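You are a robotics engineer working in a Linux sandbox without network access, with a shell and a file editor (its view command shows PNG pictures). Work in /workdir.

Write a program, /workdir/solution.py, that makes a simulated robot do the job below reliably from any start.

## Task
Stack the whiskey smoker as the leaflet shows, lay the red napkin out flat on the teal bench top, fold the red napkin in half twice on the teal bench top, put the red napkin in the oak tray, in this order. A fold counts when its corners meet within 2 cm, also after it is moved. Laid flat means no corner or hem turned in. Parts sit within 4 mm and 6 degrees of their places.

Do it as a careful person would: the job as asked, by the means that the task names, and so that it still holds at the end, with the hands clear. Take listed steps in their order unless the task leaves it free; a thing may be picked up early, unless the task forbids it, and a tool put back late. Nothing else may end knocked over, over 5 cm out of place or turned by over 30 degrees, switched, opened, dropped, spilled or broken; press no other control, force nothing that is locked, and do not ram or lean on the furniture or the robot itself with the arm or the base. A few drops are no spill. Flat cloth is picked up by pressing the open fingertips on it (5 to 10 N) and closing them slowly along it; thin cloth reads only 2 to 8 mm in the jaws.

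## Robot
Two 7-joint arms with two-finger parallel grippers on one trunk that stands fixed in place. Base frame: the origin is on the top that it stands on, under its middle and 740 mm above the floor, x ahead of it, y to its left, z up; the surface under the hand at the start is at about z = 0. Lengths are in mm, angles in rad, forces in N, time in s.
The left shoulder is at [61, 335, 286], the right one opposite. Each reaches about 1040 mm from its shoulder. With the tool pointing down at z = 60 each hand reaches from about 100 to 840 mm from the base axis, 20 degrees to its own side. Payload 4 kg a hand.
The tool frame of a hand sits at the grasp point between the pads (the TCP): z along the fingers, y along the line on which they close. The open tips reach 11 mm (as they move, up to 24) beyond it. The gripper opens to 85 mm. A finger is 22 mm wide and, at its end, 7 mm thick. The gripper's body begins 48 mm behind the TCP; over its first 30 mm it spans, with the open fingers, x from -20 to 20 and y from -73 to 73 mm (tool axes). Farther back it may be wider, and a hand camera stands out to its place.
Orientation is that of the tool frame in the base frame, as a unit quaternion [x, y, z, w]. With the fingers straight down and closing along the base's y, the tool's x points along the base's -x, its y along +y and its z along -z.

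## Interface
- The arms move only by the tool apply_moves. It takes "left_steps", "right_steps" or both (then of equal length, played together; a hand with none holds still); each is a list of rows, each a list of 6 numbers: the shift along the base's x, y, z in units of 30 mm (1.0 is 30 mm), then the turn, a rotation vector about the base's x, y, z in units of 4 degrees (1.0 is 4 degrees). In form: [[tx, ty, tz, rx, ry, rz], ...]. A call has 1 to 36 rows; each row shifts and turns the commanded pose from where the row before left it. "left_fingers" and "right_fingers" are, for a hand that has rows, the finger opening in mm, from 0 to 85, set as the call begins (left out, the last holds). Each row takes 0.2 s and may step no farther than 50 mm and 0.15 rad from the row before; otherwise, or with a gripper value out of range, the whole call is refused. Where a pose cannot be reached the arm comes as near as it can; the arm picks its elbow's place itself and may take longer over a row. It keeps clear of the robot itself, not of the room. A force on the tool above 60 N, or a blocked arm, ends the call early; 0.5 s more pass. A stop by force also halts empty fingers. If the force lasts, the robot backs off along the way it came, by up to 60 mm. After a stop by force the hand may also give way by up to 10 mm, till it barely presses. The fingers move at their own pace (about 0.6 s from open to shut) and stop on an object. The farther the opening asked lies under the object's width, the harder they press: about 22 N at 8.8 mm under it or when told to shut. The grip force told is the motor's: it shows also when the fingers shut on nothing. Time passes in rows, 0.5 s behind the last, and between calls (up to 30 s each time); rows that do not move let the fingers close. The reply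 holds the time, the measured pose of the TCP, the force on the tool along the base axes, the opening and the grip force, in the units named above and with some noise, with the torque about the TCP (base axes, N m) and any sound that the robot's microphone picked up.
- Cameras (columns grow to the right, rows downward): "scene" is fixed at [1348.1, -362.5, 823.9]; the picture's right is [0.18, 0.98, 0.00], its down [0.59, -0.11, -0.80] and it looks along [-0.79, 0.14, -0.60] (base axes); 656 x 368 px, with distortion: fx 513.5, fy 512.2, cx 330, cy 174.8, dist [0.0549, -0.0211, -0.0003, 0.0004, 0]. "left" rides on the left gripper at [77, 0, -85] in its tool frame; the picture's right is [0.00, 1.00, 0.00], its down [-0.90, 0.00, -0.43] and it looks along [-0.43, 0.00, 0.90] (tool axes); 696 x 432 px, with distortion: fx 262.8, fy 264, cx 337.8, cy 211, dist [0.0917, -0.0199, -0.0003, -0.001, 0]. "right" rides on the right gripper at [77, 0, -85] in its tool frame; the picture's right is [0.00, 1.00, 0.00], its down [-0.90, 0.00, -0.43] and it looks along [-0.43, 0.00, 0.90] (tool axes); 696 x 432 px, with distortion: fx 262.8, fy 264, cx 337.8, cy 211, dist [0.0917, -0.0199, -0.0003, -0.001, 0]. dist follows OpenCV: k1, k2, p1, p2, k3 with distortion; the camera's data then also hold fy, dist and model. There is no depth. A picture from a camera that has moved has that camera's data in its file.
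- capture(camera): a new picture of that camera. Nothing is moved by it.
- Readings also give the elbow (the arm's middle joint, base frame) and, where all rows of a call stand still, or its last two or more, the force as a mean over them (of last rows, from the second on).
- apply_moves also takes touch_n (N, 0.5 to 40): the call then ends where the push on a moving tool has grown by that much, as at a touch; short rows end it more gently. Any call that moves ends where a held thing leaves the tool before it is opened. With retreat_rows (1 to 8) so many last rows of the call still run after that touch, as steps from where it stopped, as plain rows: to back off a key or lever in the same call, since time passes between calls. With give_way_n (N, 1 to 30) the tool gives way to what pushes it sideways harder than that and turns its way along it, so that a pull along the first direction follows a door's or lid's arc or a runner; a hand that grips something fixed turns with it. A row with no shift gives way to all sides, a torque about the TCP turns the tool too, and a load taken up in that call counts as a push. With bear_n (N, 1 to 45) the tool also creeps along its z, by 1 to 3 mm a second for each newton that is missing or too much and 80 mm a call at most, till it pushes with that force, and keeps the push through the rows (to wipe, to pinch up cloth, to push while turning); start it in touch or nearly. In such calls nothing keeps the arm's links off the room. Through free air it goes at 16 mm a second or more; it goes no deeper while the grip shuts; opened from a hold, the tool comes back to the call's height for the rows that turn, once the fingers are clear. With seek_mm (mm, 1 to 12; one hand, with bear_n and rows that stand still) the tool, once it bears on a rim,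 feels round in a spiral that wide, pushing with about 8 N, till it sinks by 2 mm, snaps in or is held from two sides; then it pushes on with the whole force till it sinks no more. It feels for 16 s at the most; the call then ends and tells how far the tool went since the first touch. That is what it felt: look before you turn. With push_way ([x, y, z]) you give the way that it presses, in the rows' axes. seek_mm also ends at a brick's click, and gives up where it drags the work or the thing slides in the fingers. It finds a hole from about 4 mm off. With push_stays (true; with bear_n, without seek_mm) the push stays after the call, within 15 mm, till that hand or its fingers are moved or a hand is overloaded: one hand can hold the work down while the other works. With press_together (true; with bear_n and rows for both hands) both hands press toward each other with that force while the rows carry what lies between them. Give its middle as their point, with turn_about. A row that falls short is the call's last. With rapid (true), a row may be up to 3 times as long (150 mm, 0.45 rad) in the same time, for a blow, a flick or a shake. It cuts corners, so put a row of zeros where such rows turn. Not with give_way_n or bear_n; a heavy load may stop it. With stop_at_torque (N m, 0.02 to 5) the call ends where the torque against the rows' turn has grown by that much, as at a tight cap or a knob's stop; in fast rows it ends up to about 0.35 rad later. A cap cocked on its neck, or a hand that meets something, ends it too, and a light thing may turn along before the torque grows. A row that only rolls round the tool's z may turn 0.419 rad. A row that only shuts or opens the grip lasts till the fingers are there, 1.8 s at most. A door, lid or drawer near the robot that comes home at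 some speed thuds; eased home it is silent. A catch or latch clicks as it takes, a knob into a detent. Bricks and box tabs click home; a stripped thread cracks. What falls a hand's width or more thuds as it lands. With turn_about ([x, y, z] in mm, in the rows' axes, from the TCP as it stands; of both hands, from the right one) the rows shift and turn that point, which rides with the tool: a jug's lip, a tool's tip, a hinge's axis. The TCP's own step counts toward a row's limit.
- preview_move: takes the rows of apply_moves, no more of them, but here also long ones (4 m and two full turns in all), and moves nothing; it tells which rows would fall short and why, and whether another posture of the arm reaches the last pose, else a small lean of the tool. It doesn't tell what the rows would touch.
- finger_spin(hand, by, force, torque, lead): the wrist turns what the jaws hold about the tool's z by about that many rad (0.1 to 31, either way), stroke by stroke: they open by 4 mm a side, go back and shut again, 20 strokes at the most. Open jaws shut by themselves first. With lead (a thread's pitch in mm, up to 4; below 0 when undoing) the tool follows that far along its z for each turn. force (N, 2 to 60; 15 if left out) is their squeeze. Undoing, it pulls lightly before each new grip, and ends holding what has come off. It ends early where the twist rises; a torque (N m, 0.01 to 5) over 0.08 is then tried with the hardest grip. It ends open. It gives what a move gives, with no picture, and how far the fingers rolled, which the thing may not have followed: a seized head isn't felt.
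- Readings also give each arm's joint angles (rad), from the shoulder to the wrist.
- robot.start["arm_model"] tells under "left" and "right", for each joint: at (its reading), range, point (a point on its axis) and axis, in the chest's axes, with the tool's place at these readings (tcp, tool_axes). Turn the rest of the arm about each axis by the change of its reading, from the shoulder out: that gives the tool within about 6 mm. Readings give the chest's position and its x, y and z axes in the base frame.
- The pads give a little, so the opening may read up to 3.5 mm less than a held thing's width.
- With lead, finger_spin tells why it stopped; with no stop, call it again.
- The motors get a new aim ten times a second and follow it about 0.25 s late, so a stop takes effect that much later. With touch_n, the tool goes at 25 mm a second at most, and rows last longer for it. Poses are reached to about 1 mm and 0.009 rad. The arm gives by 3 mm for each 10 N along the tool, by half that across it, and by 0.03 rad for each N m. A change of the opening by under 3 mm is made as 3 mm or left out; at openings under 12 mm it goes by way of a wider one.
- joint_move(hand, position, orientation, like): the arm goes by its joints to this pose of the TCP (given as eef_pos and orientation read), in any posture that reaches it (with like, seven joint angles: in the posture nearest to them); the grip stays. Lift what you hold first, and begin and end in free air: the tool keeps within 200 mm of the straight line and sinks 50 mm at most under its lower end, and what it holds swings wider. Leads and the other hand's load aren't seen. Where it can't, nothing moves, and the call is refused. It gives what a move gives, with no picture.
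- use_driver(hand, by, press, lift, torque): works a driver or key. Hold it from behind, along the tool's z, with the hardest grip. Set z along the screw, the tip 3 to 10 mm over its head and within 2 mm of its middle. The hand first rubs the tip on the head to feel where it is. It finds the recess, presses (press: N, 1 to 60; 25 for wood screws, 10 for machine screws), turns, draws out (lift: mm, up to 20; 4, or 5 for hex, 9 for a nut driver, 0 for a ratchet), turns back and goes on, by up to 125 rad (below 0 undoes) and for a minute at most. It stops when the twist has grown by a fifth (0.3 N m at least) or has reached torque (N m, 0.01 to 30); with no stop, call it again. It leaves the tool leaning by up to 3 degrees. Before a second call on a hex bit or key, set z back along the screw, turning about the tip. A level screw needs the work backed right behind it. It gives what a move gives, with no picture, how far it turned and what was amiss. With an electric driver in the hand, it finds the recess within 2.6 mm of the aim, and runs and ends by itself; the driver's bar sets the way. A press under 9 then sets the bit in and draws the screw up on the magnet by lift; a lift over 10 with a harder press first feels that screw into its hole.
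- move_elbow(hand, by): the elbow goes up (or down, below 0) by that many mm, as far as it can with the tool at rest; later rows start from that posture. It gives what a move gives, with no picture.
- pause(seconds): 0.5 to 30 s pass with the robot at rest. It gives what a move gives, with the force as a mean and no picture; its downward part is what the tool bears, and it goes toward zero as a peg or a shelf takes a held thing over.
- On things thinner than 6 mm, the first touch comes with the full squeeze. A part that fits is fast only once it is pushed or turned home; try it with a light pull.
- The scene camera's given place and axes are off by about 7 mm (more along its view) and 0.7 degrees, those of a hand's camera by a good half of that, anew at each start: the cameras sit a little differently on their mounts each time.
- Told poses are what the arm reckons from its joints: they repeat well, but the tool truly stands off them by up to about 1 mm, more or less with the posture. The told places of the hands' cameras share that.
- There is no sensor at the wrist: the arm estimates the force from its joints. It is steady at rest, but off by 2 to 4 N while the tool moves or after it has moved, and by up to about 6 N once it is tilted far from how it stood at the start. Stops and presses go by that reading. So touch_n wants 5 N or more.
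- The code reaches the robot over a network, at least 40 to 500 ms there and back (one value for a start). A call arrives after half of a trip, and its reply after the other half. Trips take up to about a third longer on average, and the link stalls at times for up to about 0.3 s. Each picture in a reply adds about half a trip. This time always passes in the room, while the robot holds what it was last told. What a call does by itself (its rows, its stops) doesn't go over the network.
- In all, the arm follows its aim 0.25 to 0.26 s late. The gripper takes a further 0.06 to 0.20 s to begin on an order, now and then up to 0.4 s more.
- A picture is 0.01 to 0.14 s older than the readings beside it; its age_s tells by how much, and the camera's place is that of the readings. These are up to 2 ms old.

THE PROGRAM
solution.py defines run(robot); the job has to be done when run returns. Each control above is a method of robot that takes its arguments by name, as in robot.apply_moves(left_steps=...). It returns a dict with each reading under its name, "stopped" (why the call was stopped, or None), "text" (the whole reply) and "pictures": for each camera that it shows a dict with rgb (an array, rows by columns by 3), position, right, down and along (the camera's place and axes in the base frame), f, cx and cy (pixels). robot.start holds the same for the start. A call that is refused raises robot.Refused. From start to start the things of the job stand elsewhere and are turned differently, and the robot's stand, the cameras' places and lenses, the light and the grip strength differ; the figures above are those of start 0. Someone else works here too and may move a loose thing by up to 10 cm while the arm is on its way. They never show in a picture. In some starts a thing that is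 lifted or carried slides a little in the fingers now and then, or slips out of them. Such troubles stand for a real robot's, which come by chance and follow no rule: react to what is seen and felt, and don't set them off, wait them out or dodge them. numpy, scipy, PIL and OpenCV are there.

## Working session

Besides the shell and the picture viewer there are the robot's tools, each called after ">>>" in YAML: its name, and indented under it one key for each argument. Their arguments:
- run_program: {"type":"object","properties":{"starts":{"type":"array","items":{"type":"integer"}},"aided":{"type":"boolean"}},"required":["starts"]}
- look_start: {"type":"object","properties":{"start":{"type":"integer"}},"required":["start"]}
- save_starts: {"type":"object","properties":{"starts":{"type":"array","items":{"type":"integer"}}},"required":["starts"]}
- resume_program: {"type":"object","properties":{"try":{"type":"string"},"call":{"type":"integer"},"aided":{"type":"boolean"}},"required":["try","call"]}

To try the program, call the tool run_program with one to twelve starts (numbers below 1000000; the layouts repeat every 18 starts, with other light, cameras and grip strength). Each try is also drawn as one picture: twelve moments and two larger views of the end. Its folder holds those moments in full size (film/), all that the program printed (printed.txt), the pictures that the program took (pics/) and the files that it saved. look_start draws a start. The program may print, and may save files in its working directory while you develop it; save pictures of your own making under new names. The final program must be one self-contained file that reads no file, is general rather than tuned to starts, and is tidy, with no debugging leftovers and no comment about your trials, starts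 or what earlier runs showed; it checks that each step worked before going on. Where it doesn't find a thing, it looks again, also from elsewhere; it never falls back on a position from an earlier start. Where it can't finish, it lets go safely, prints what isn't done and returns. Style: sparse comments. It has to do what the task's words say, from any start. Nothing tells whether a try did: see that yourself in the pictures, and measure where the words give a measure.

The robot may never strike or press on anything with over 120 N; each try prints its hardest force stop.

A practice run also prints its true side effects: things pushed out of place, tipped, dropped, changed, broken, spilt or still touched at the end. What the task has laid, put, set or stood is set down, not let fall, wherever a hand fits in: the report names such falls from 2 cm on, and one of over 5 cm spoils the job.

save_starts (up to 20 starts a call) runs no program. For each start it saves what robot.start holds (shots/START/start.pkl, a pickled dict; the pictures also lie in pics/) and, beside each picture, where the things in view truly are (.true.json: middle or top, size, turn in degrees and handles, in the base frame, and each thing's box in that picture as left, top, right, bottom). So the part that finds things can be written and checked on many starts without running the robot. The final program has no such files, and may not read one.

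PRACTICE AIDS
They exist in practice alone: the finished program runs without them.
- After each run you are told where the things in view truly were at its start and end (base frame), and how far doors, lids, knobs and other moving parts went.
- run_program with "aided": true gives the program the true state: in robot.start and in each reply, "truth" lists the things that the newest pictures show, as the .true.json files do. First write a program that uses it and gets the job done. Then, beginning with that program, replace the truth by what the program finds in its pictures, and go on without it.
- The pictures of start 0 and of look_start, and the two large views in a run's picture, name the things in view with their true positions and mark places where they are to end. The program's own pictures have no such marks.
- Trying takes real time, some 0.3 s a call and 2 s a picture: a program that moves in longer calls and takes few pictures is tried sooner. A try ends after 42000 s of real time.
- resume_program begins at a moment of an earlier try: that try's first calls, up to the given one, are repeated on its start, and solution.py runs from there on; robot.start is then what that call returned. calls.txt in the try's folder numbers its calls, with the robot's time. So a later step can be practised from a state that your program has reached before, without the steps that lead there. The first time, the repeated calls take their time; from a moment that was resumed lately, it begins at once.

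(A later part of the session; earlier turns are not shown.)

```bash
cd /workdir; wc -l src/*.py; cat src/a_core.py src/c_arms.py
```

```text
  214 src/a_core.py
  127 src/b_parts.py
  146 src/c_arms.py
  382 src/d_stack.py
   97 src/e_cloth.py
  270 src/f_napkin.py
  217 src/g_fold.py
 1453 total
"""Stack the whiskey smoker, lay the napkin flat, fold it twice and put it in the tray.

Work is planned in bench coordinates (mm): u along the bench's front edge, v toward
that edge, z up. A hand's heading is where its camera looks: 0 along +v, 90 along +u.
"""
from collections import namedtuple
from itertools import permutations, product

import cv2
import numpy as np
from scipy import ndimage
from scipy.optimize import least_squares
from scipy.spatial.distance import cdist
from scipy.spatial.transform import Rotation

TRAY_SIDE, TRAY_RIM, TRAY_FLOOR = 245, 25, 6
SIDE, HALF, CHECK = 332, 168, 31.5
HAND_LENGTH, WRIST_REACH = 310, (265, 718)
HANDS = ('left', 'right')
MIRROR = {'left': -1, 'right': 1}
DOWN = Rotation.from_quat([0, 1, 0, 0])
Pose = namedtuple('Pose', 'u v z heading pitch roll spin', defaults=(0.0, 0.0, 0.0))


class Failed(Exception):
    pass


class Blocked(Failed):
    pass


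def norm(a):
    return np.linalg.norm(a, axis=-1)


def unit(a):
    return a / np.maximum(norm(a), 1e-9)[..., None]


def cross(a, b):
    return a[..., 0] * b[..., 1] - a[..., 1] * b[..., 0]


def way(heading):
    return np.stack([np.sin(np.radians(heading)), np.cos(np.radians(heading))], -1)


def heading_of(d):
    return np.degrees(np.arctan2(d[0], d[1]))


def wrap(angle):
    return (angle + 180) % 360 - 180


def at_height(uv, z):
    uv = np.asarray(uv, float)
    return np.concatenate([uv, np.broadcast_to(z, uv.shape[:-1])[..., None]], -1)


def tip_reach(opening):
    """How far the fingertips stand beyond the TCP."""
    return np.sqrt(57.15 ** 2 - (opening / 2 - 5.3) ** 2) - 32.4


class Frame:
    def __init__(self, origin=(0, 0), yaw=0.0):
        self.origin, self.yaw = at_height(origin, 0), yaw
        c, s = np.cos(np.radians(yaw)), np.sin(np.radians(yaw))
        self.axes = np.array([[-s, c, 0], [c, s, 0], [0, 0, 1]])

    def to_base(self, p):
        return np.asarray(p, float) @ self.axes + self.origin

    def from_base(self, p):
        return (np.asarray(p, float) - self.origin) @ self.axes.T

    def rotation(self, pose):
        lean = Rotation.from_euler('ZYX', [self.yaw + pose.heading, pose.pitch, pose.roll], degrees=True)
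        return lean * DOWN * Rotation.from_euler('z', pose.spin, degrees=True)


class Grid:
    """A raster over the bench: columns along u, rows along v."""

    def __init__(self, low, high, step):
        self.low, self.step = np.array(low, float), step
        self.uv = np.stack(np.meshgrid(np.arange(low[0], high[0], step), np.arange(low[1], high[1], step)), -1)
        self.shape = self.uv.shape[:2]

    def place(self, pixel):
        return self.low + np.asarray(pixel, float) * self.step

    def read(self, image, uv):
        return sample(image, (np.asarray(uv) - self.low) / self.step)

    def shifted(self, image, offset):
        move = np.float32([[1, 0, -offset[0] / self.step], [0, 1, -offset[1] / self.step]])
        return cv2.warpAffine(np.float32(image), move, self.shape[::-1])

    def disc(self, radius):
        n = 2 * int(round(radius / self.step)) + 1
        return cv2.getStructuringElement(cv2.MORPH_ELLIPSE, (n, n))

    def grow(self, mask, radius):
        return (cv2.dilate if radius > 0 else cv2.erode)(np.uint8(mask), self.disc(abs(radius))) > 0

    def ring_mean(self, image, inner, outer):
        n = int(outer / self.step) + 1
        r = np.hypot(*np.mgrid[-n:n + 1, -n:n + 1]) * self.step
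        kernel = np.float32((r >= inner) & (r <= outer))
        return cv2.filter2D(np.float32(image), -1, kernel / kernel.sum(), borderType=cv2.BORDER_CONSTANT)


def sample(image, pixels, method=cv2.INTER_LINEAR):
    pixels = np.float32(np.clip(pixels, -9, 9999))
    flat = pixels.reshape(-1, pixels.shape[-2] if pixels.ndim > 1 else 1, 2)
    out = cv2.remap(np.float32(image), flat[..., 0], flat[..., 1], method)
    return out.reshape(pixels.shape[:-1] + image.shape[2:])


def largest(mask):
    labels, n = ndimage.label(mask)
    if n == 0:
        return np.zeros(mask.shape, bool)
    return labels == 1 + np.argmax(np.bincount(labels.ravel())[1:])


def outline(mask):
    found = cv2.findContours(np.uint8(mask), cv2.RETR_EXTERNAL, cv2.CHAIN_APPROX_NONE)[0]
    return max(found, key=len)[:, 0]


class View:
    def __init__(self, picture, frame):
        self.picture, self.frame = picture, frame
        self.rgb = np.float32(picture['rgb']) + 6
        self.free = np.ones(self.rgb.shape[:2], np.uint8)
        self.lens = np.array([[picture['f'], 0, picture['cx']], [0, picture['fy'], picture['cy']], [0, 0, 1.0]])
        self.position = np.array(picture['position'])
        self.axes = np.array([picture[k] for k in ('right', 'down', 'along')])

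    @property
    def eye(self):
        return self.frame.from_base(self.position)

    def project(self, points):
        d = (self.frame.to_base(points) - self.position) @ self.axes.T
        x, y = np.moveaxis(d[..., :2] / np.maximum(d[..., 2:], 1e-3), -1, 0)
        k1, k2, p1, p2, k3 = self.picture['dist']
        r2 = np.minimum(x * x + y * y, 3.0)
        s = 1 + r2 * (k1 + r2 * (k2 + r2 * k3))
        x, y = x * s + 2 * p1 * x * y + p2 * (r2 + 2 * x * x), y * s + p1 * (r2 + 2 * y * y) + 2 * p2 * x * y
        return np.stack([x, y], -1) * self.lens.diagonal()[:2] + self.lens[:2, 2]

    def hit(self, pixels, z):
        """Where the rays of these pixels meet the level z."""
        xy = cv2.undistortPoints(np.float64(pixels).reshape(-1, 1, 2), self.lens, np.float64(self.picture['dist']))
        rays = at_height(xy[:, 0], 1) @ self.axes @ self.frame.axes.T
        eye = self.eye
        return (eye[:2] + rays[:, :2] * ((z - eye[2]) / rays[:, 2])[:, None]).reshape(np.shape(pixels))

    def colours(self, uv, z):
        """Colours at these places, and whether the camera has a free view of them."""
        pixels = self.project(at_height(uv, z))
        return np.maximum(sample(self.rgb, pixels, cv2.INTER_CUBIC), 1), sample(self.free, pixels) > 0.99


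class HandView(View):
    """A picture of a hand's camera, without the fingers and with the error of its mount taken out."""

    def __init__(self, picture, frame, tcp, rotation, opening, mount):
        super().__init__(picture, frame)
        self.tcp, self.rotation = np.array(tcp), rotation
        self.remount(mount)
        tip, half = tip_reach(opening), opening / 2
        for side in (-1, 1):
            finger = [(x, side * y, z) for x, y, z in (
                (13, half - 2, tip + 2), (13, half + 9, tip + 2), (-13, half - 2, tip + 2), (-13, half + 9, tip + 2),
                (-13, half - 2, tip - 40), (15, half + 16, tip - 38))]
            link = [(x, side * y, z) for x in (-20, 21) for y, z in (
                (half - 2, tip - 36), (half + 26, tip - 38), (76, -62), (0, -52), (0, -75))]
            for points in (finger, link):
                pixels = self.project(frame.from_base(self.tcp + rotation.apply(points)))
                cv2.fillConvexPoly(self.free, cv2.convexHull(np.int32(np.clip(pixels, -3000, 3000))), 0)
        self.free = cv2.erode(self.free, np.ones((11, 11), np.uint8), borderValue=0)

    def remount(self, mount):
        self.position = self.picture['position'] + self.rotation.apply(mount[:3])
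        turn = Rotation.from_rotvec(self.rotation.apply(np.radians(mount[3:])))
        self.axes = turn.apply([self.picture[k] for k in ('right', 'down', 'along')])


def greenness(rgb):
    return (rgb[..., 1] - rgb[..., 0]) / (rgb[..., 1] + rgb[..., 0])


def yellowness(rgb):
    return (rgb[..., 1] - rgb[..., 2]) / (rgb[..., 1] + rgb[..., 2])


def tints(rgb, seen):
    """Greenness and yellowness, both counted from the bench top's."""
    rgb = cv2.GaussianBlur(rgb, (0, 0), 0.8)
    green, yellow = greenness(rgb), yellowness(rgb)
    top = seen & (green > 0.04) & (yellow < 0.15)
    if top.sum() < 50:
        return green - 0.12, yellow - 0.06
    return green - np.percentile(green[top], 35), yellow - np.median(yellow[top])


def is_teal(green, yellow):
    return (green > -0.06) & (yellow < 0.09)


class Arms:
    """Moves and looks, in bench coordinates."""

    def __init__(self, robot):
        self.robot, self.state, self.frame = robot, robot.start, Frame()
        self.mount = {hand: np.zeros(6) for hand in HANDS}
        chest = np.array(robot.start['chest position'])
        self.shoulders = {hand: chest + robot.start['arm_model'][hand]['point'][1] for hand in HANDS}

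    def shoulder(self, hand):
        return self.frame.from_base(self.shoulders[hand])[:2]

    def outward(self, hand, uv):
        return heading_of(np.asarray(uv) - self.shoulder(hand))

    def unwound(self, hand, pose):
        """The wrist cannot turn through the heading that points straight away from the shoulder."""
        outward = self.outward(hand, pose[:2])
        return pose._replace(heading=outward + (pose.heading - outward) % 360)

    def can_head(self, hand, uv, heading, margin=25):
        return abs(wrap(heading - self.outward(hand, uv))) > margin

    def attitude(self, hand, pose):
        """The tool's rotation at a pose, leaning as far as it takes to keep the wrist within reach."""
        rotation = self.frame.rotation(pose)
        arm, tool = self.frame.to_base(pose[:3]) - self.shoulders[hand], rotation.apply([0, 0, 1])
        cosines = (arm @ arm + HAND_LENGTH ** 2 - np.square(WRIST_REACH)) / (2 * norm(arm) * HAND_LENGTH)
        angle = np.arccos(unit(arm) @ tool)
        excess = angle - np.clip(angle, *np.arccos(np.clip(cosines, -1, 1)))
        return Rotation.from_rotvec(unit(np.cross(tool, arm)) * excess) * rotation

    def rotation(self, hand):
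        return Rotation.from_quat(self.state[hand + '_orientation'])

    def pose(self, hand):
        rises = self.rotation(hand).as_matrix()[2]
        spin = wrap(heading_of(rises) - 90) + 90 if rises[2] > -0.7 else 0
        unspun = self.rotation(hand) * Rotation.from_euler('z', -spin, degrees=True)
        yaw, pitch, roll = (unspun * DOWN.inv()).as_euler('ZYX', degrees=True)
        pose = Pose(*self.frame.from_base(self.state[hand + '_eef_pos']), yaw - self.frame.yaw, pitch, roll, spin)
        pose = self.unwound(hand, pose)
        wound = np.degrees(self.state[hand + '_joint angles'][6]) * MIRROR[hand]
        slip = wound + 180 - (pose.heading - spin - self.outward(hand, pose[:2]))
        return pose._replace(heading=pose.heading + 360 * round(slip / 360))

    def width(self, hand):
        return self.state[hand + '_width']

    def look(self, hand):
        picture = self.robot.capture(camera=hand)['pictures'][hand]
        return HandView(picture, self.frame, self.state[hand + '_eef_pos'], self.rotation(hand), self.width(hand),
                        self.mount[hand])

    def play(self, rows, fingers=None, **options):
        for first in range(0, len(next(iter(rows.values()))), 36):
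            steps = {hand + '_steps': np.array(rows[hand][first:first + 36], float).tolist() for hand in rows}
            steps.update({hand + '_fingers': float(w) for hand, w in (fingers or {}).items() if first == 0})
            self.state = self.robot.apply_moves(**steps, **options)
            if self.state['stopped']:
                break
        return self.state['stopped']

    def row(self, *shift):
        return np.r_[np.array(shift) @ self.frame.axes / 30, 0, 0, 0]

    def rest(self, hands, rows=2, opening=None, **options):
        fingers = None if opening is None else {hand: opening for hand in hands}
        return self.play({hand: np.zeros((rows, 6)) for hand in hands}, fingers, **options)

    def glide(self, paths, speed=45, fingers=None, settle=0, **options):
        """Both hands pass through their poses in step. Returns why they were stopped, if they were."""
        now = {hand: self.pose(hand) for hand in paths}
        turned = {hand: self.rotation(hand) for hand in paths}
        rows = {hand: [] for hand in paths}
        for i in range(max(map(len, paths.values()))):
            aims = {hand: self.unwound(hand, path[min(i, len(path) - 1)]) for hand, path in paths.items()}
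            spans = {hand: np.subtract(aims[hand], now[hand]) for hand in paths}
            count = int(max(max(norm(s[:3]) / speed, norm(s[3:]) / 8) for s in spans.values())) + 1
            for hand, span in spans.items():
                shift = span[:3] @ self.frame.axes / count
                for k in range(1, count + 1):
                    rotation = self.attitude(hand, Pose(*(now[hand] + span * k / count)))
                    turn = (rotation * turned[hand].inv()).as_rotvec(degrees=True)
                    turn *= min(1, 8.5 / max(norm(turn), 1e-9))
                    turned[hand] = Rotation.from_rotvec(turn, degrees=True) * turned[hand]
                    rows[hand].append(np.r_[shift / 30, turn / 4])
            now = aims
        return self.play({hand: rows[hand] + [np.zeros(6)] * settle for hand in rows}, fingers, **options)

    def miss(self, hand, pose):
        turn = (self.attitude(hand, pose) * self.rotation(hand).inv()).magnitude()
        return max(norm(np.subtract(self.pose(hand)[:3], pose[:3])), np.degrees(turn) / 2)

    def move(self, speed=45, fingers=None, within=3.0, **paths):
        """Glides and makes sure of the arrival. Returns False where a held thing left the fingers."""
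        paths = {hand: [path] if isinstance(path, Pose) else list(path) for hand, path in paths.items()}
        for _ in range(4):
            stopped = self.glide(paths, speed, fingers, settle=int(within < 2))
            if stopped and 'left the tool' in stopped:
                return False
            if stopped:
                raise Blocked('an arm was stopped on its way: ' + stopped)
            paths, fingers = {hand: path[-1:] for hand, path in paths.items()}, None
            if all(self.miss(hand, path[0]) <= within for hand, path in paths.items()):
                return True
        if any(self.miss(hand, path[0]) > 12 for hand, path in paths.items()):
            raise Blocked('a pose is out of reach')
        return True

    def raised(self, hand, z):
        pose = self.pose(hand)
        return pose._replace(z=max(z, pose.z))

    def travel(self, height, fingers=None, **poses):
        """Up to that height, across, and down to the poses."""
        return self.move(fingers=fingers, **{hand: [self.raised(hand, height), pose._replace(z=max(height, pose.z)), pose]
                                             for hand, pose in poses.items()})

    def take_posture(self, hand, pose):
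        """Goes to a pose with the elbow up and the wrist unwound."""
        pose = self.unwound(hand, pose)
        outward = self.outward(hand, pose[:2])
        swing, wrist = np.radians([outward + self.frame.yaw, pose.heading - outward - 180]) * MIRROR[hand]
        try:
            self.state = self.robot.joint_move(
                hand=hand, position=self.frame.to_base(pose[:3]).tolist(),
                orientation=self.frame.rotation(pose).as_quat().tolist(),
                like=[float(swing), 0.5, 0.0, 1.1, 0.0, 1.5, float(wrist)])
        except self.robot.Refused:
            self.move(**{hand: pose})
            self.raise_elbow(hand)

    def straighten(self, hand):
        """Brings an arm in free air back to its usual posture."""
        if self.state[hand + '_joint angles'][5] < 0.3:
            self.take_posture(hand, self.pose(hand))
        self.raise_elbow(hand)

    def raise_elbow(self, hand):
        try:
            self.state = self.robot.move_elbow(hand=hand, by=200)
        except self.robot.Refused:
            pass
```

```bash
cd /workdir; cat src/g_fold.py
```

```text
class Folder(Napkin):
    """A fold is made by lifting the napkin at both ends of its crease and trailing it down again."""
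    RIDGE, OVERHANG = 17, 16
    SLANT = dict(heading=100, roll=70)
    SHIFT, TRAIL, PUSH = 20, 220, True

    def tipped(self, uv, z, heading, roll=0, opening=0):
        """The pose that has the tip of the lower finger at this place."""
        frame = self.arms.frame
        _, across, along = frame.rotation(Pose(0, 0, 0, heading, 0, roll)).as_matrix().T @ frame.axes.T
        tcp = np.r_[uv, z] - along * tip_reach(opening) + across * np.sign(across[2]) * opening / 2
        return Pose(*tcp, heading, 0, roll)

    def gather(self, grips):
        """Pinches up a ridge at each (place, heading)."""
        poses = {hand: Pose(*place, tip_reach(BITE) + 4, heading) for hand, (place, heading) in grips.items()}
        self.arms.travel(150, {hand: BITE for hand in poses}, **{hand: pose._replace(z=60) for hand, pose in poses.items()})
        for hand, pose in poses.items():
            self.press(hand, pose)
        return self.shut({hand: np.zeros(2) for hand in poses})

    def first_fold(self, corners):
        """Takes the middles of the side hems and draws the hanging halves up over the front edge."""
        arms, front = self.arms, self.bench.front
        headings, grips = {'left': 90, 'right': 270}, {}
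        for hand in HANDS:
            back, fore = sorted(sorted((c.place for c in corners), key=lambda p: MIRROR[hand] * p[0])[:2], key=lambda p: p[1])
            along = heading_of(fore - back)
            grips[hand] = (back + fore) / 2 + 2.5 * way(along) + 13 * way(along + 90 * MIRROR[hand]), along + headings[hand]
        if not self.gather(grips):
            return False
        left, right = (np.array(arms.pose(hand)[:2]) for hand in HANDS)
        half, middle, flap = norm(left - right) / 2 + 1, (left + right) / 2, SIDE / 2 - self.RIDGE
        end = front + self.OVERHANG - flap
        stations = [(*middle, flap + 30), (-5, front + 40, flap + 30), (-5, front + 40, flap - 60), (-5, front - 20, 45),
                    (-5, end + 25, 25), (-5, end, 10)]
        if not arms.move(speed=30, **{hand: [self.tipped((u - MIRROR[hand] * half, v), z, headings[hand])
                                             for u, v, z in stations] for hand in HANDS}):
            return False
        self.release_tips({hand: way(180) for hand in HANDS}, 1)
        return True

    def inspect(self, length):
        """If the napkin lies folded at the front, the ends of its back side and of its front side, from right to left."""
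        arms, front = self.arms, self.bench.front
        arms.travel(150, {'left': 85}, left=Pose(0, front - 85, 240, 180), right=self.PARKED['right'])
        corners = Cloth(arms.look('left'), self.bench, (0, front - 110), 270, 3).rectangle(length, HALF, 15)
        if corners is None or max(c.flaw for c in corners) > 16:
            return None
        places = sorted((c.place for c in corners), key=lambda p: p[1])
        back, fore = (np.array(sorted(side, key=lambda p: p[0])) for side in (places[:2], places[2:]))
        return (back, fore) if abs(heading_of(fore[1] - fore[0]) - 90) < 20 else None

    def bring_to_edge(self, length, share):
        """Pushes the folded napkin till its hems, at that share of their length, stand out over the front edge."""
        arms = self.arms
        for _ in range(4):
            sides = self.inspect(length)
            if sides is None:
                return None
            back, fore = sides
            lack = self.bench.front + self.OVERHANG + 3 - (fore[0] + share * (fore[1] - fore[0]))[1]
            if lack < 3.5:
                return sides
            (u, v), z = back.mean(0), tip_reach(85) + 0.3
            arms.move(left=[Pose(u, v - 30, 90, 180), Pose(u, v - 30, z + 25, 180)])
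            arms.move(left=Pose(u, v - 30, z, 180), speed=15, within=1.5)
            arms.move(left=[Pose(u, v + lack - gap, height, 180) for gap, height in ((10, z), (20, z), (22, 50))], speed=12)
        return None

    def grip_hems(self, u):
        """The left hand takes all layers by their faces where they stand out over the edge."""
        arms, front, opening = self.arms, self.bench.front, 44

        def at(gap, z, width=opening):
            return self.tipped((u, front + gap), z, **self.SLANT, opening=width)

        arms.travel(150, {'left': opening}, left=at(45, -20))
        arms.move(left=[at(5, -20), at(5, 2)], speed=10, within=1.5)
        arms.glide({'left': [at(4, 3, 0)]}, opening / 4 + 1, {'left': 0})
        arms.rest(['left'], 2)
        return np.array([u, front + 4]) if self.holds('left') else None

    def drop_hems(self):
        """Opens the slanted left hand a little and draws it off the hems."""
        arms = self.arms
        arms.rest(['left'], 2, 14)
        pose = arms.pose('left')
        arms.move(left=[pose._replace(u=pose.u + 8, v=pose.v + 30, z=pose.z + 8),
                        pose._replace(u=pose.u + 10, v=pose.v + 45, z=pose.z + 25)], speed=12)
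        arms.move(left=Pose(pose.u + 40, pose.v + 45, 160, 110))

    def second_fold(self, back, fore):
        """Takes the middles of the hems and of the crease, and trails the hanging halves down sideways."""
        arms = self.arms
        hems = self.grip_hems(fore[:, 0].mean() + self.SHIFT)
        along = heading_of(back[1] - back[0])
        if hems is None or not self.gather({'right': (back.mean(0) + 14 * way(along - 90), along + 90)}):
            self.release(['right'])
            self.drop_hems()
            return False
        crease, start = np.array(arms.pose('right')[:2]), 130 - fore[:, 0].mean()
        lift = [(0, -8, 40), (0, -28, HALF + 25), (start, -28, HALF + 25)]
        lay = [(start - run, -28, z) for run, z in ((10, HALF - 8), (45, HALF - 25), (self.TRAIL - 20, 30), (self.TRAIL, 18))]
        for stations in (lift, lay):
            if not arms.move(speed=25, left=[self.tipped(hems + (u, v), z, **self.SLANT) for u, v, z in stations],
                             right=[self.tipped(crease + (u, v), max(z - self.RIDGE, 8), along + 90) for u, v, z in stations]):
                return False
        self.drop_hems()
        self.release_tips({'right': way(270)}, 3)
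        return True

    def stow(self, fore):
        """Takes the four tips and trails the napkin into the tray along a diagonal."""
        arms, centre, ahead = self.arms, self.bench.tray.mean(0), way(135)
        tips = self.grip_hems(fore[1, 0] - 17)
        if tips is None:
            self.drop_hems()
            return False
        path = [self.tipped(tips + (5, -15), 60, 108, 50), self.tipped((max(tips[0], 120) + 20, tips[1] - 45), 100, 150, 15)]
        path += [self.tipped(centre + along * ahead, z, 180) for along, z in ((-100, 100), (0, 90), (80, 45), (108, 18))]
        if not arms.move(left=path, speed=20, within=8):
            return False
        arms.rest(['left'], 2, 16)
        pose = arms.pose('left')
        arms.move(left=[pose._replace(u=pose.u + 10, z=pose.z + 8), pose._replace(u=pose.u + 12, z=120)], speed=15, within=8)
        return True

    def stow_pinched(self, back, fore):
        arms, centre, ahead = self.arms, self.bench.tray.mean(0), way(135)
        corner = Corner(0, fore[1], unit(back[0] - fore[1]), 0)
        self.usable = lambda c: True
        if not self.take({'left': corner}, {'left': 320}):
            return False
        tips = np.array(arms.pose('left')[:2])
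        path = [self.tipped(tips + (5, 5), 50, 330), self.tipped((max(tips[0], 120) + 30, tips[1] - 20), 100, 370)]
        path += [self.tipped(centre + along * ahead, z, 405) for along, z in ((-100, 100), (0, 90), (80, 45), (100, 18))]
        if not arms.move(left=path, speed=20, within=8):
            return False
        arms.rest(['left'], 2, 20)
        arms.move(left=arms.raised('left', 120), speed=15, within=8)
        return True

    def look_at_tray(self):
        arms, bench = self.arms, self.bench
        centre = bench.tray.mean(0)
        for shift, z in ((0, 330), (50, 400), (-30, 440)):
            arms.travel(200, {'left': 85}, left=Pose(centre[0] - 70, centre[1] + shift, z, 90, -5), right=self.PARKED['right'])
            view = arms.look('left')
            tray = find_tray(view, Grid(centre - 280, (centre[0] + 280, bench.front - 6), 2.0))
            if tray is not None:
                bench.tray = tray
                break
        return view

    def in_tray(self):
        cloth = Cloth(self.look_at_tray(), self.bench, self.bench.tray.mean(0), 200, TRAY_FLOOR + 4)
        return bool(cloth.rectangle(HALF, HALF, 20)) and all(
            cv2.pointPolygonTest(np.float32(self.bench.tray), p.tolist(), False) > 0 for p in cloth.points[::10])

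    def run(self, corners):
        """From the flat napkin on. A step is tried again for as long as it leaves the napkin as it was."""
        if not self.first_fold(corners):
            return False
        for _ in range(3):
            sides = self.inspect(SIDE)
            if sides is None:
                return False
            if self.second_fold(*sides):
                break
            self.lay_down()
        else:
            return False
        self.look_at_tray()
        for _ in range(3):
            sides = self.bring_to_edge(HALF, 0.9) if self.PUSH else self.inspect(HALF)
            if sides is None:
                return False
            if self.stow(sides[1]) if self.PUSH else self.stow_pinched(*sides):
                return self.in_tray()
            self.lay_down()
        return False


def let_go(arms):
    """Lowers a hand that still holds something till it touches, opens it and lifts it clear."""
    for hand in HANDS:
        if arms.width(hand) > 0.6 and arms.state[hand + '_gripper_force'] > 5:
            arms.glide({hand: [arms.pose(hand)._replace(z=TIPS + 5)]}, 10, touch_n=8)
            arms.rest([hand], 2, min(arms.width(hand) + 25, 85))
        arms.glide({hand: [arms.raised(hand, 220)]}, 30)


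def run(robot):
    np.random.seed(0)
    arms = Arms(robot)
    bench = Bench(arms)
    undone = ['stacking the smoker', 'laying out, folding and stowing the napkin']
    try:
        bench.survey()
        Stacker(arms, bench).run()
        undone.pop(0)
        spreader, folder = Spreader(arms, bench), Folder(arms, bench)
        for attempt in range(8):
            try:
                if folder.run(spreader.lay_flat(attempt > 0)):
                    print('done')
                    return
                folder.lay_down()
            except Blocked:
                spreader.recover()
        raise Failed('the folds did not come out right')
    except (Failed, robot.Refused) as error:
        let_go(arms)
        print(f"not done: {'; '.join(undone)} ({error})")
```

```bash
cd /workdir; cat src/f_napkin.py
```

```text
TIPS = tip_reach(0)
BITE, BITE_DEPTH = 45, 30


class Napkin:
    """Finding, pinching and letting go of the napkin."""
    PARKED = {'left': Pose(265, 70, 300, 90), 'right': Pose(-230, -60, 330, 135)}

    def __init__(self, arms, bench):
        self.arms, self.bench = arms, bench

    def holds(self, hand):
        return 0.6 < self.arms.width(hand) < 14

    def overview(self):
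        """Looks at the whole napkin from above, with both hands empty."""
        arms, centre = self.arms, np.zeros(2)
        for attempt in range(5):
            pose = Pose(np.clip(centre[0], -250, 90), np.clip(centre[1], -150, 130) - 60, 430 + 15 * attempt, 180, 10)
            arms.travel(200, dict(left=85, right=85), left=self.PARKED['left'], right=pose)
            for hand in HANDS if attempt == 0 else ():
                arms.straighten(hand)
            cloth = Cloth(arms.look('right'), self.bench, centre)
            if cloth.whole:
                break
            centre = cloth.middle if cloth.area > 600 else 200 * way(90 + 120 * attempt)
        if cloth.area < 5000:
            raise Failed('the napkin was not found')
        return cloth

    def usable(self, corner):
        """Whether both fingers find the bench top, or both the tray's floor, at a corner."""
        bench, fingers = self.bench, corner.place + np.outer((-16, 8, 34), corner.inward)
        return bench.is_tray(fingers, -34).all() or (not bench.is_tray(fingers, 20).any() and fingers[:, 1].max() < bench.front)

    def grip_at(self, corner, heading):
        place = corner.place + corner.inward * (BITE_DEPTH - BITE / 2)
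        return Pose(*place, (TRAY_FLOOR + 3) * self.bench.is_tray(place) + tip_reach(BITE) + 4, heading)

    def headings(self, corners, line):
        """For each hand the heading that shuts along its corner's diagonal and leaves room for both, and its cost."""
        arms, options = self.arms, []
        for hand, corner in corners.items():
            options.append([])
            for i, heading in enumerate(heading_of(corner.inward) + np.array([90, 270, 65, 115, 245, 295])):
                if arms.can_head(hand, corner.place, heading, 20):
                    pose = arms.unwound(hand, self.grip_at(corner, heading))
                    twist = abs(pose.heading - line)
                    options[-1].append((pose, 1.5 * (i > 1) + max(twist - 70, 0) / 8 + twist / 500
                                        + max(6 - self.bench.room(pose, BITE), 0)))

        def cost(choice):
            poses = dict(zip(corners, (pose for pose, _ in choice)))
            apart = cdist(*(self.bench.hand_points(poses.get(hand, self.PARKED[hand]), BITE) for hand in HANDS)).min()
            return sum(own for _, own in choice) + 0.5 * max(45 - apart, 0)

        best = min(product(*options), key=cost)
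        return {hand: pose.heading for hand, (pose, _) in zip(corners, best)}, cost(best)

    def press(self, hand, pose):
        self.arms.move(**{hand: [pose._replace(z=pose.z + 25), pose]}, speed=30)
        self.arms.rest([hand], 2, bear_n=8)

    def shut(self, follows):
        """Shuts pressed fingers along the cloth, while each hand shifts as given and rises as its tips come forward."""
        arms, rise = self.arms, TIPS - tip_reach(BITE)
        arms.play({hand: [arms.row(*follow / 2, rise / 2)] * 2 + [arms.row(0, 0, 1)] for hand, follow in follows.items()},
                  {hand: 4 for hand in follows})
        arms.play({hand: [arms.row(0, 0, 1), arms.row(0, 0, 0)] for hand in follows}, {hand: 0 for hand in follows})
        return all(map(self.holds, follows))

    def pinch(self, hand, corner, heading):
        """From just above a corner, looks at it once more and pinches it."""
        arms = self.arms
        for attempt in range(3):
            cloth = Cloth(arms.look(hand), self.bench, corner.place, 120)
            near = [c for c in cloth.corners if norm(c.place - corner.place) < 35 and c.inward @ corner.inward > 0.5]
            if near:
                found = min(near, key=lambda c: norm(c.place - corner.place) + 3 * min(c.flaw, 5))
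                if found.flaw > 2.5 > corner.flaw:
                    found = found._replace(inward=corner.inward)
                heading -= np.clip(np.degrees(np.arcsin(cross(corner.inward, found.inward))), -15, 15)
                corner = found
            elif cloth.grid.read(cloth.mask, corner.place + 18 * corner.inward) < 0.5:
                return False
            if not self.usable(corner._replace(place=corner.place + 4 * corner.inward)):
                return False
            pose = self.grip_at(corner._replace(place=corner.place + 2 * attempt ** 2 * corner.inward), heading)
            self.press(hand, pose)
            # The hand follows the outer finger, so that the inner one stays put and the napkin does not slide.
            across = way(heading + 90)
            if self.shut({hand: across * np.sign(across @ corner.inward) * BITE / 2}):
                return True
            arms.move(**{hand: [arms.raised(hand, 50), pose._replace(z=95)]})
            arms.rest([hand], 1, BITE)
        return False

    def take(self, corners, headings):
        """Pinches these corners, one hand after the other."""
        self.arms.travel(190, {hand: BITE for hand in corners},
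                         **{hand: self.grip_at(c, headings[hand])._replace(z=95) for hand, c in corners.items()})
        return all(self.pinch(hand, corner, headings[hand]) for hand, corner in corners.items())

    def release(self, hands):
        arms = self.arms
        arms.rest(hands, 1, 32)
        arms.move(**{hand: arms.raised(hand, 110) for hand in hands}, speed=30)

    def iron(self, strokes, stations, floor):
        """Shut fingers pass through stations of (distance along the stroke, height of their tips over the floor)."""
        arms = self.arms
        arms.glide({hand: [Pose(*(start[:2] + outward * along), floor + height + TIPS, *start[3:]) for along, height in stations]
                    for hand, (start, outward) in strokes.items()}, 14, {hand: 0 for hand in strokes})
        arms.move(**{hand: arms.raised(hand, 110) for hand in strokes})

    def release_tips(self, outwards, floor=0):
        """Lets go of pinched tips with the inner finger pinning the cloth, and presses out their humps."""
        arms = self.arms
        starts = {hand: arms.pose(hand) for hand in outwards}
        arms.glide({hand: [start._replace(z=floor + TIPS + z) for z in (2, -1.5)] for hand, start in starts.items()}, 14)
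        arms.play({hand: [arms.row(*outward * 8, -0.2)] * 2 for hand, outward in outwards.items()}, {hand: 32 for hand in outwards})
        arms.glide({hand: [arms.raised(hand, floor + 62)] for hand in outwards})
        self.iron({hand: (starts[hand], outwards[hand]) for hand in outwards},
                  [(-12, 37), (-12, 36), (-12, 15), (9, 15), (9, -2), (9, -2.5), (9, 9)], floor)

    def lay_down(self):
        """Lowers whatever the hands still hold onto the bench."""
        arms = self.arms
        held = [hand for hand in HANDS if self.holds(hand)]
        if held:
            paths = {}
            for hand in held:
                pose = arms.pose(hand)
                u = -MIRROR[hand] * (120 if len(held) == 2 else 60)
                if pose.z > 60:
                    paths[hand] = [pose._replace(z=max(pose.z, 150)), Pose(u, 20, max(pose.z, 150), 90), Pose(u, -100, 45, 90)]
            if paths:
                arms.move(**{hand: paths.get(hand, arms.pose(hand) if hand in held else self.PARKED[hand]) for hand in HANDS})
            self.release(held)

    def recover(self):
        for hand in HANDS:
            self.arms.glide({hand: [self.arms.raised(hand, 120)]}, 20)
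            self.arms.raise_elbow(hand)
        self.lay_down()


class Spreader(Napkin):
    def best_pair(self, cloth, idle):
        """The two corners most likely to be neighbours, with their headings. After passes in vain, others get a turn."""
        corners = [c for c in cloth.corners if self.usable(c)]
        pairs = [(cloth.pair_doubt(a, b) + 0.8 * max(idle - 1, 0) * np.random.normal(), a, b)
                 for a, b in permutations(corners, 2) if 195 < norm(a.place - b.place) < SIDE + 30]
        best, best_cost = None, 26
        for doubt, a, b in sorted(pairs, key=lambda pair: pair[0])[:16]:
            right, left = sorted((a, b), key=lambda c: c.place @ (1, 0.6))
            pair, line = {'left': left, 'right': right}, heading_of(left.place - right.place)
            if all(230 < norm(c.place - self.arms.shoulder(hand)) < 760 for hand, c in pair.items()):
                headings, cost = self.headings(pair, line)
                cost += doubt + abs(line - 90) / 60 - (a.place + b.place)[1] / 600
                # A side hem that is turned in falls open only once the napkin hangs from another side.
                cost += 10 * (idle % 2 == 1 and cloth.area > 0.75 * SIDE ** 2 and abs(line - 90) < 35)
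                if cost < best_cost:
                    best, best_cost = (pair, headings), cost
        return best

    def trail(self, cloth, folded):
        """Picks the napkin up at one place and draws it out across the bench. Of a folded one it takes the top layer."""
        arms, bench, grid = self.arms, self.bench, cloth.grid
        hand = 'left' if cloth.middle[0] > -60 else 'right'
        reach = norm(grid.uv - arms.shoulder(hand))
        free = (bench.is_top(grid.uv, 20) | bench.is_tray(grid.uv, -60)) & ~(bench.is_tray(grid.uv, 45) & bench.is_top(grid.uv))
        depth = ndimage.distance_transform_edt(cloth.mask) * grid.step * (free & (reach > 240) & (reach < 740))
        if depth.max() < 10:
            raise Failed('no part of the napkin is within reach')
        inside = grid.uv[depth > min(30, 0.8 * depth.max())]
        if folded:
            holds = [c._replace(place=inside[norm(inside - c.place).argmin()], flaw=6 - c.place @ (0.02, 0.03))
                     for c in cloth.corners]
        else:
            holds = [c._replace(flaw=min(c.flaw, 6)) for c in cloth.corners if 240 < norm(c.place - arms.shoulder(hand)) < 740]
        holds = [c for c in holds if self.usable(c)]
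        holds += [Corner(0, inside[np.random.randint(len(inside))], way(180), 6 + 4 * folded) for _ in range(3)]
        hold = min(holds, key=lambda c: self.headings({hand: c}, 135)[1] + c.flaw + 4 * np.random.random())
        other = HANDS[hand == 'left']
        arms.travel(200, **{other: self.PARKED[other]})
        if self.take({hand: hold}, self.headings({hand: hold}, 135)[0]):
            up = arms.pose(hand)._replace(u=cloth.middle[0], v=cloth.middle[1], z=330)
            arms.move(**{hand: [up, Pose(-80, 90, 430, 135), Pose(-80, 90, 340, 135), Pose(100, -110, 45, 135)]}, speed=30)

    def hang(self):
        """Lifts the held corners and swings them abreast, keeping their distance."""
        arms = self.arms
        starts = {hand: arms.pose(hand) for hand in HANDS}
        left, right = (np.array(starts[hand][:2]) for hand in HANDS)
        half, paths = norm(left - right) / 2, {hand: [] for hand in HANDS}
        if half < 71:
            return False
        for hand, k in product(HANDS, np.linspace(0, 1, 5)):
            end = arms.unwound(hand, Pose(-MIRROR[hand] * half, 60, 390, 90))
            middle = (1 - k) * (left + right) / 2 + k * np.array([0, 60])
            place = middle - MIRROR[hand] * half * way((1 - k) * heading_of(left - right) + k * 90)
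            paths[hand].append(Pose(*place, 100 + 290 * k, (1 - k) * starts[hand].heading + k * end.heading))
        return arms.move(**paths)

    def spread(self, full_span):
        """Pulls the held napkin taut and draws it up over the bench's front edge."""
        arms, bench = self.arms, self.bench
        if not self.hang():
            return
        if not full_span:
            arms.glide({hand: [Pose(-MIRROR[hand] * (HALF + 8), 60, 390, 90)] for hand in HANDS}, 5, touch_n=6)
        half = (arms.pose('left').u - arms.pose('right').u) / 2 + (2 if full_span else -4)
        end = max(-158, np.interp(-half + np.arange(-55, 16, 10), *bench.back).max() + 30)
        paths = {}
        for hand in HANDS:
            u, sign = -MIRROR[hand] * half - 15, MIRROR[hand]
            turn = next((t for t in (45, 60, 75) if bench.room(Pose(u - 13 * sign, end - 13, TIPS, 90 + sign * t), 0) > 3), 90)
            paths[hand] = [Pose(u, bench.front + 50, 390, 90), Pose(u, bench.front + 50, 150, 90), Pose(u, bench.front - 20, 70, 90),
                           Pose(u, end + 20, 55, 90 + sign * turn), Pose(u, end, 34, 90 + sign * turn)]
        if all(map(self.holds, HANDS)) and arms.move(speed=40, **paths) and abs(half - 146) < 12:
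            self.release_tips({hand: unit(np.array([-MIRROR[hand], -1.0])) for hand in HANDS})

    def smooth(self, corner):
        """Strokes a tip that stands up outward and presses it down."""
        arms, hand = self.arms, 'left' if corner.place[0] > 0 else 'right'
        other = HANDS[hand == 'left']
        starts = [Pose(*corner.place, TIPS, heading_of(corner.inward) + turn) for turn in (90, 270, 135, 225, 45, 315, 180)]
        start = max((pose for pose in starts if arms.can_head(hand, corner.place, pose.heading)),
                    key=lambda pose: min(self.bench.room(pose._replace(v=pose.v + 5), 0), 6))
        if self.bench.room(start._replace(v=start.v + 5), 0) > 2:
            arms.travel(190, {hand: 0}, **{hand: start._replace(z=95), other: self.PARKED[other]})
            self.iron({hand: (start, -corner.inward)}, [(-corner.flaw - 24, 30), (-corner.flaw - 24, 5), (-7, 5), (-7, -2),
                                                        (-7, -2.5), (-7, 9)], 0)

    def well_placed(self, corners):
        """Whether the flat napkin lies squarely enough on the bench top, with room for the hands at its sides."""
        places = np.array([c.place for c in corners])
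        skew = (heading_of(places[1] - places[0]) + 45) % 90 - 45
        side = places[np.argsort(places[:, 0])[:2]].mean(0)
        return abs(skew) < 25 and self.bench.is_top(places, 2).all() and self.bench.room(Pose(*side, TIPS, 270), BITE) > 5

    def lay_flat(self, folded=False):
        """Returns the corners of the flat napkin."""
        best, idle, smoothed, taken = 0, 0, False, True
        for _ in range(24):
            cloth = self.overview()
            corners = cloth.rectangle(SIDE, SIDE, 13)
            if corners and self.well_placed(corners):
                blunt = [c for c in corners if c.flaw > 10.5]
                if not blunt:
                    return corners
                if not smoothed and max(c.flaw for c in blunt) < 28:
                    for corner in blunt:
                        self.smooth(corner)
                    smoothed = True
                    continue
            idle = 0 if taken and cloth.area > min(1.05 * best, 0.95 * SIDE ** 2) else idle + 1
            best, smoothed = max(best, cloth.area), False
            folded = folded and cloth.area < 0.62 * SIDE ** 2 or any(cloth.rectangle(n, HALF, 20) for n in (SIDE, HALF))
            choice = self.best_pair(cloth, idle) if idle < 5 and not folded else None
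            if choice is None:
                self.trail(cloth, folded)
                best, taken, folded = 0, True, False
            elif taken := self.take(*choice):
                self.spread(abs(norm(choice[0]['left'].place - choice[0]['right'].place) - SIDE) < 10)
            self.lay_down()
        raise Failed('the napkin could not be laid flat')
```

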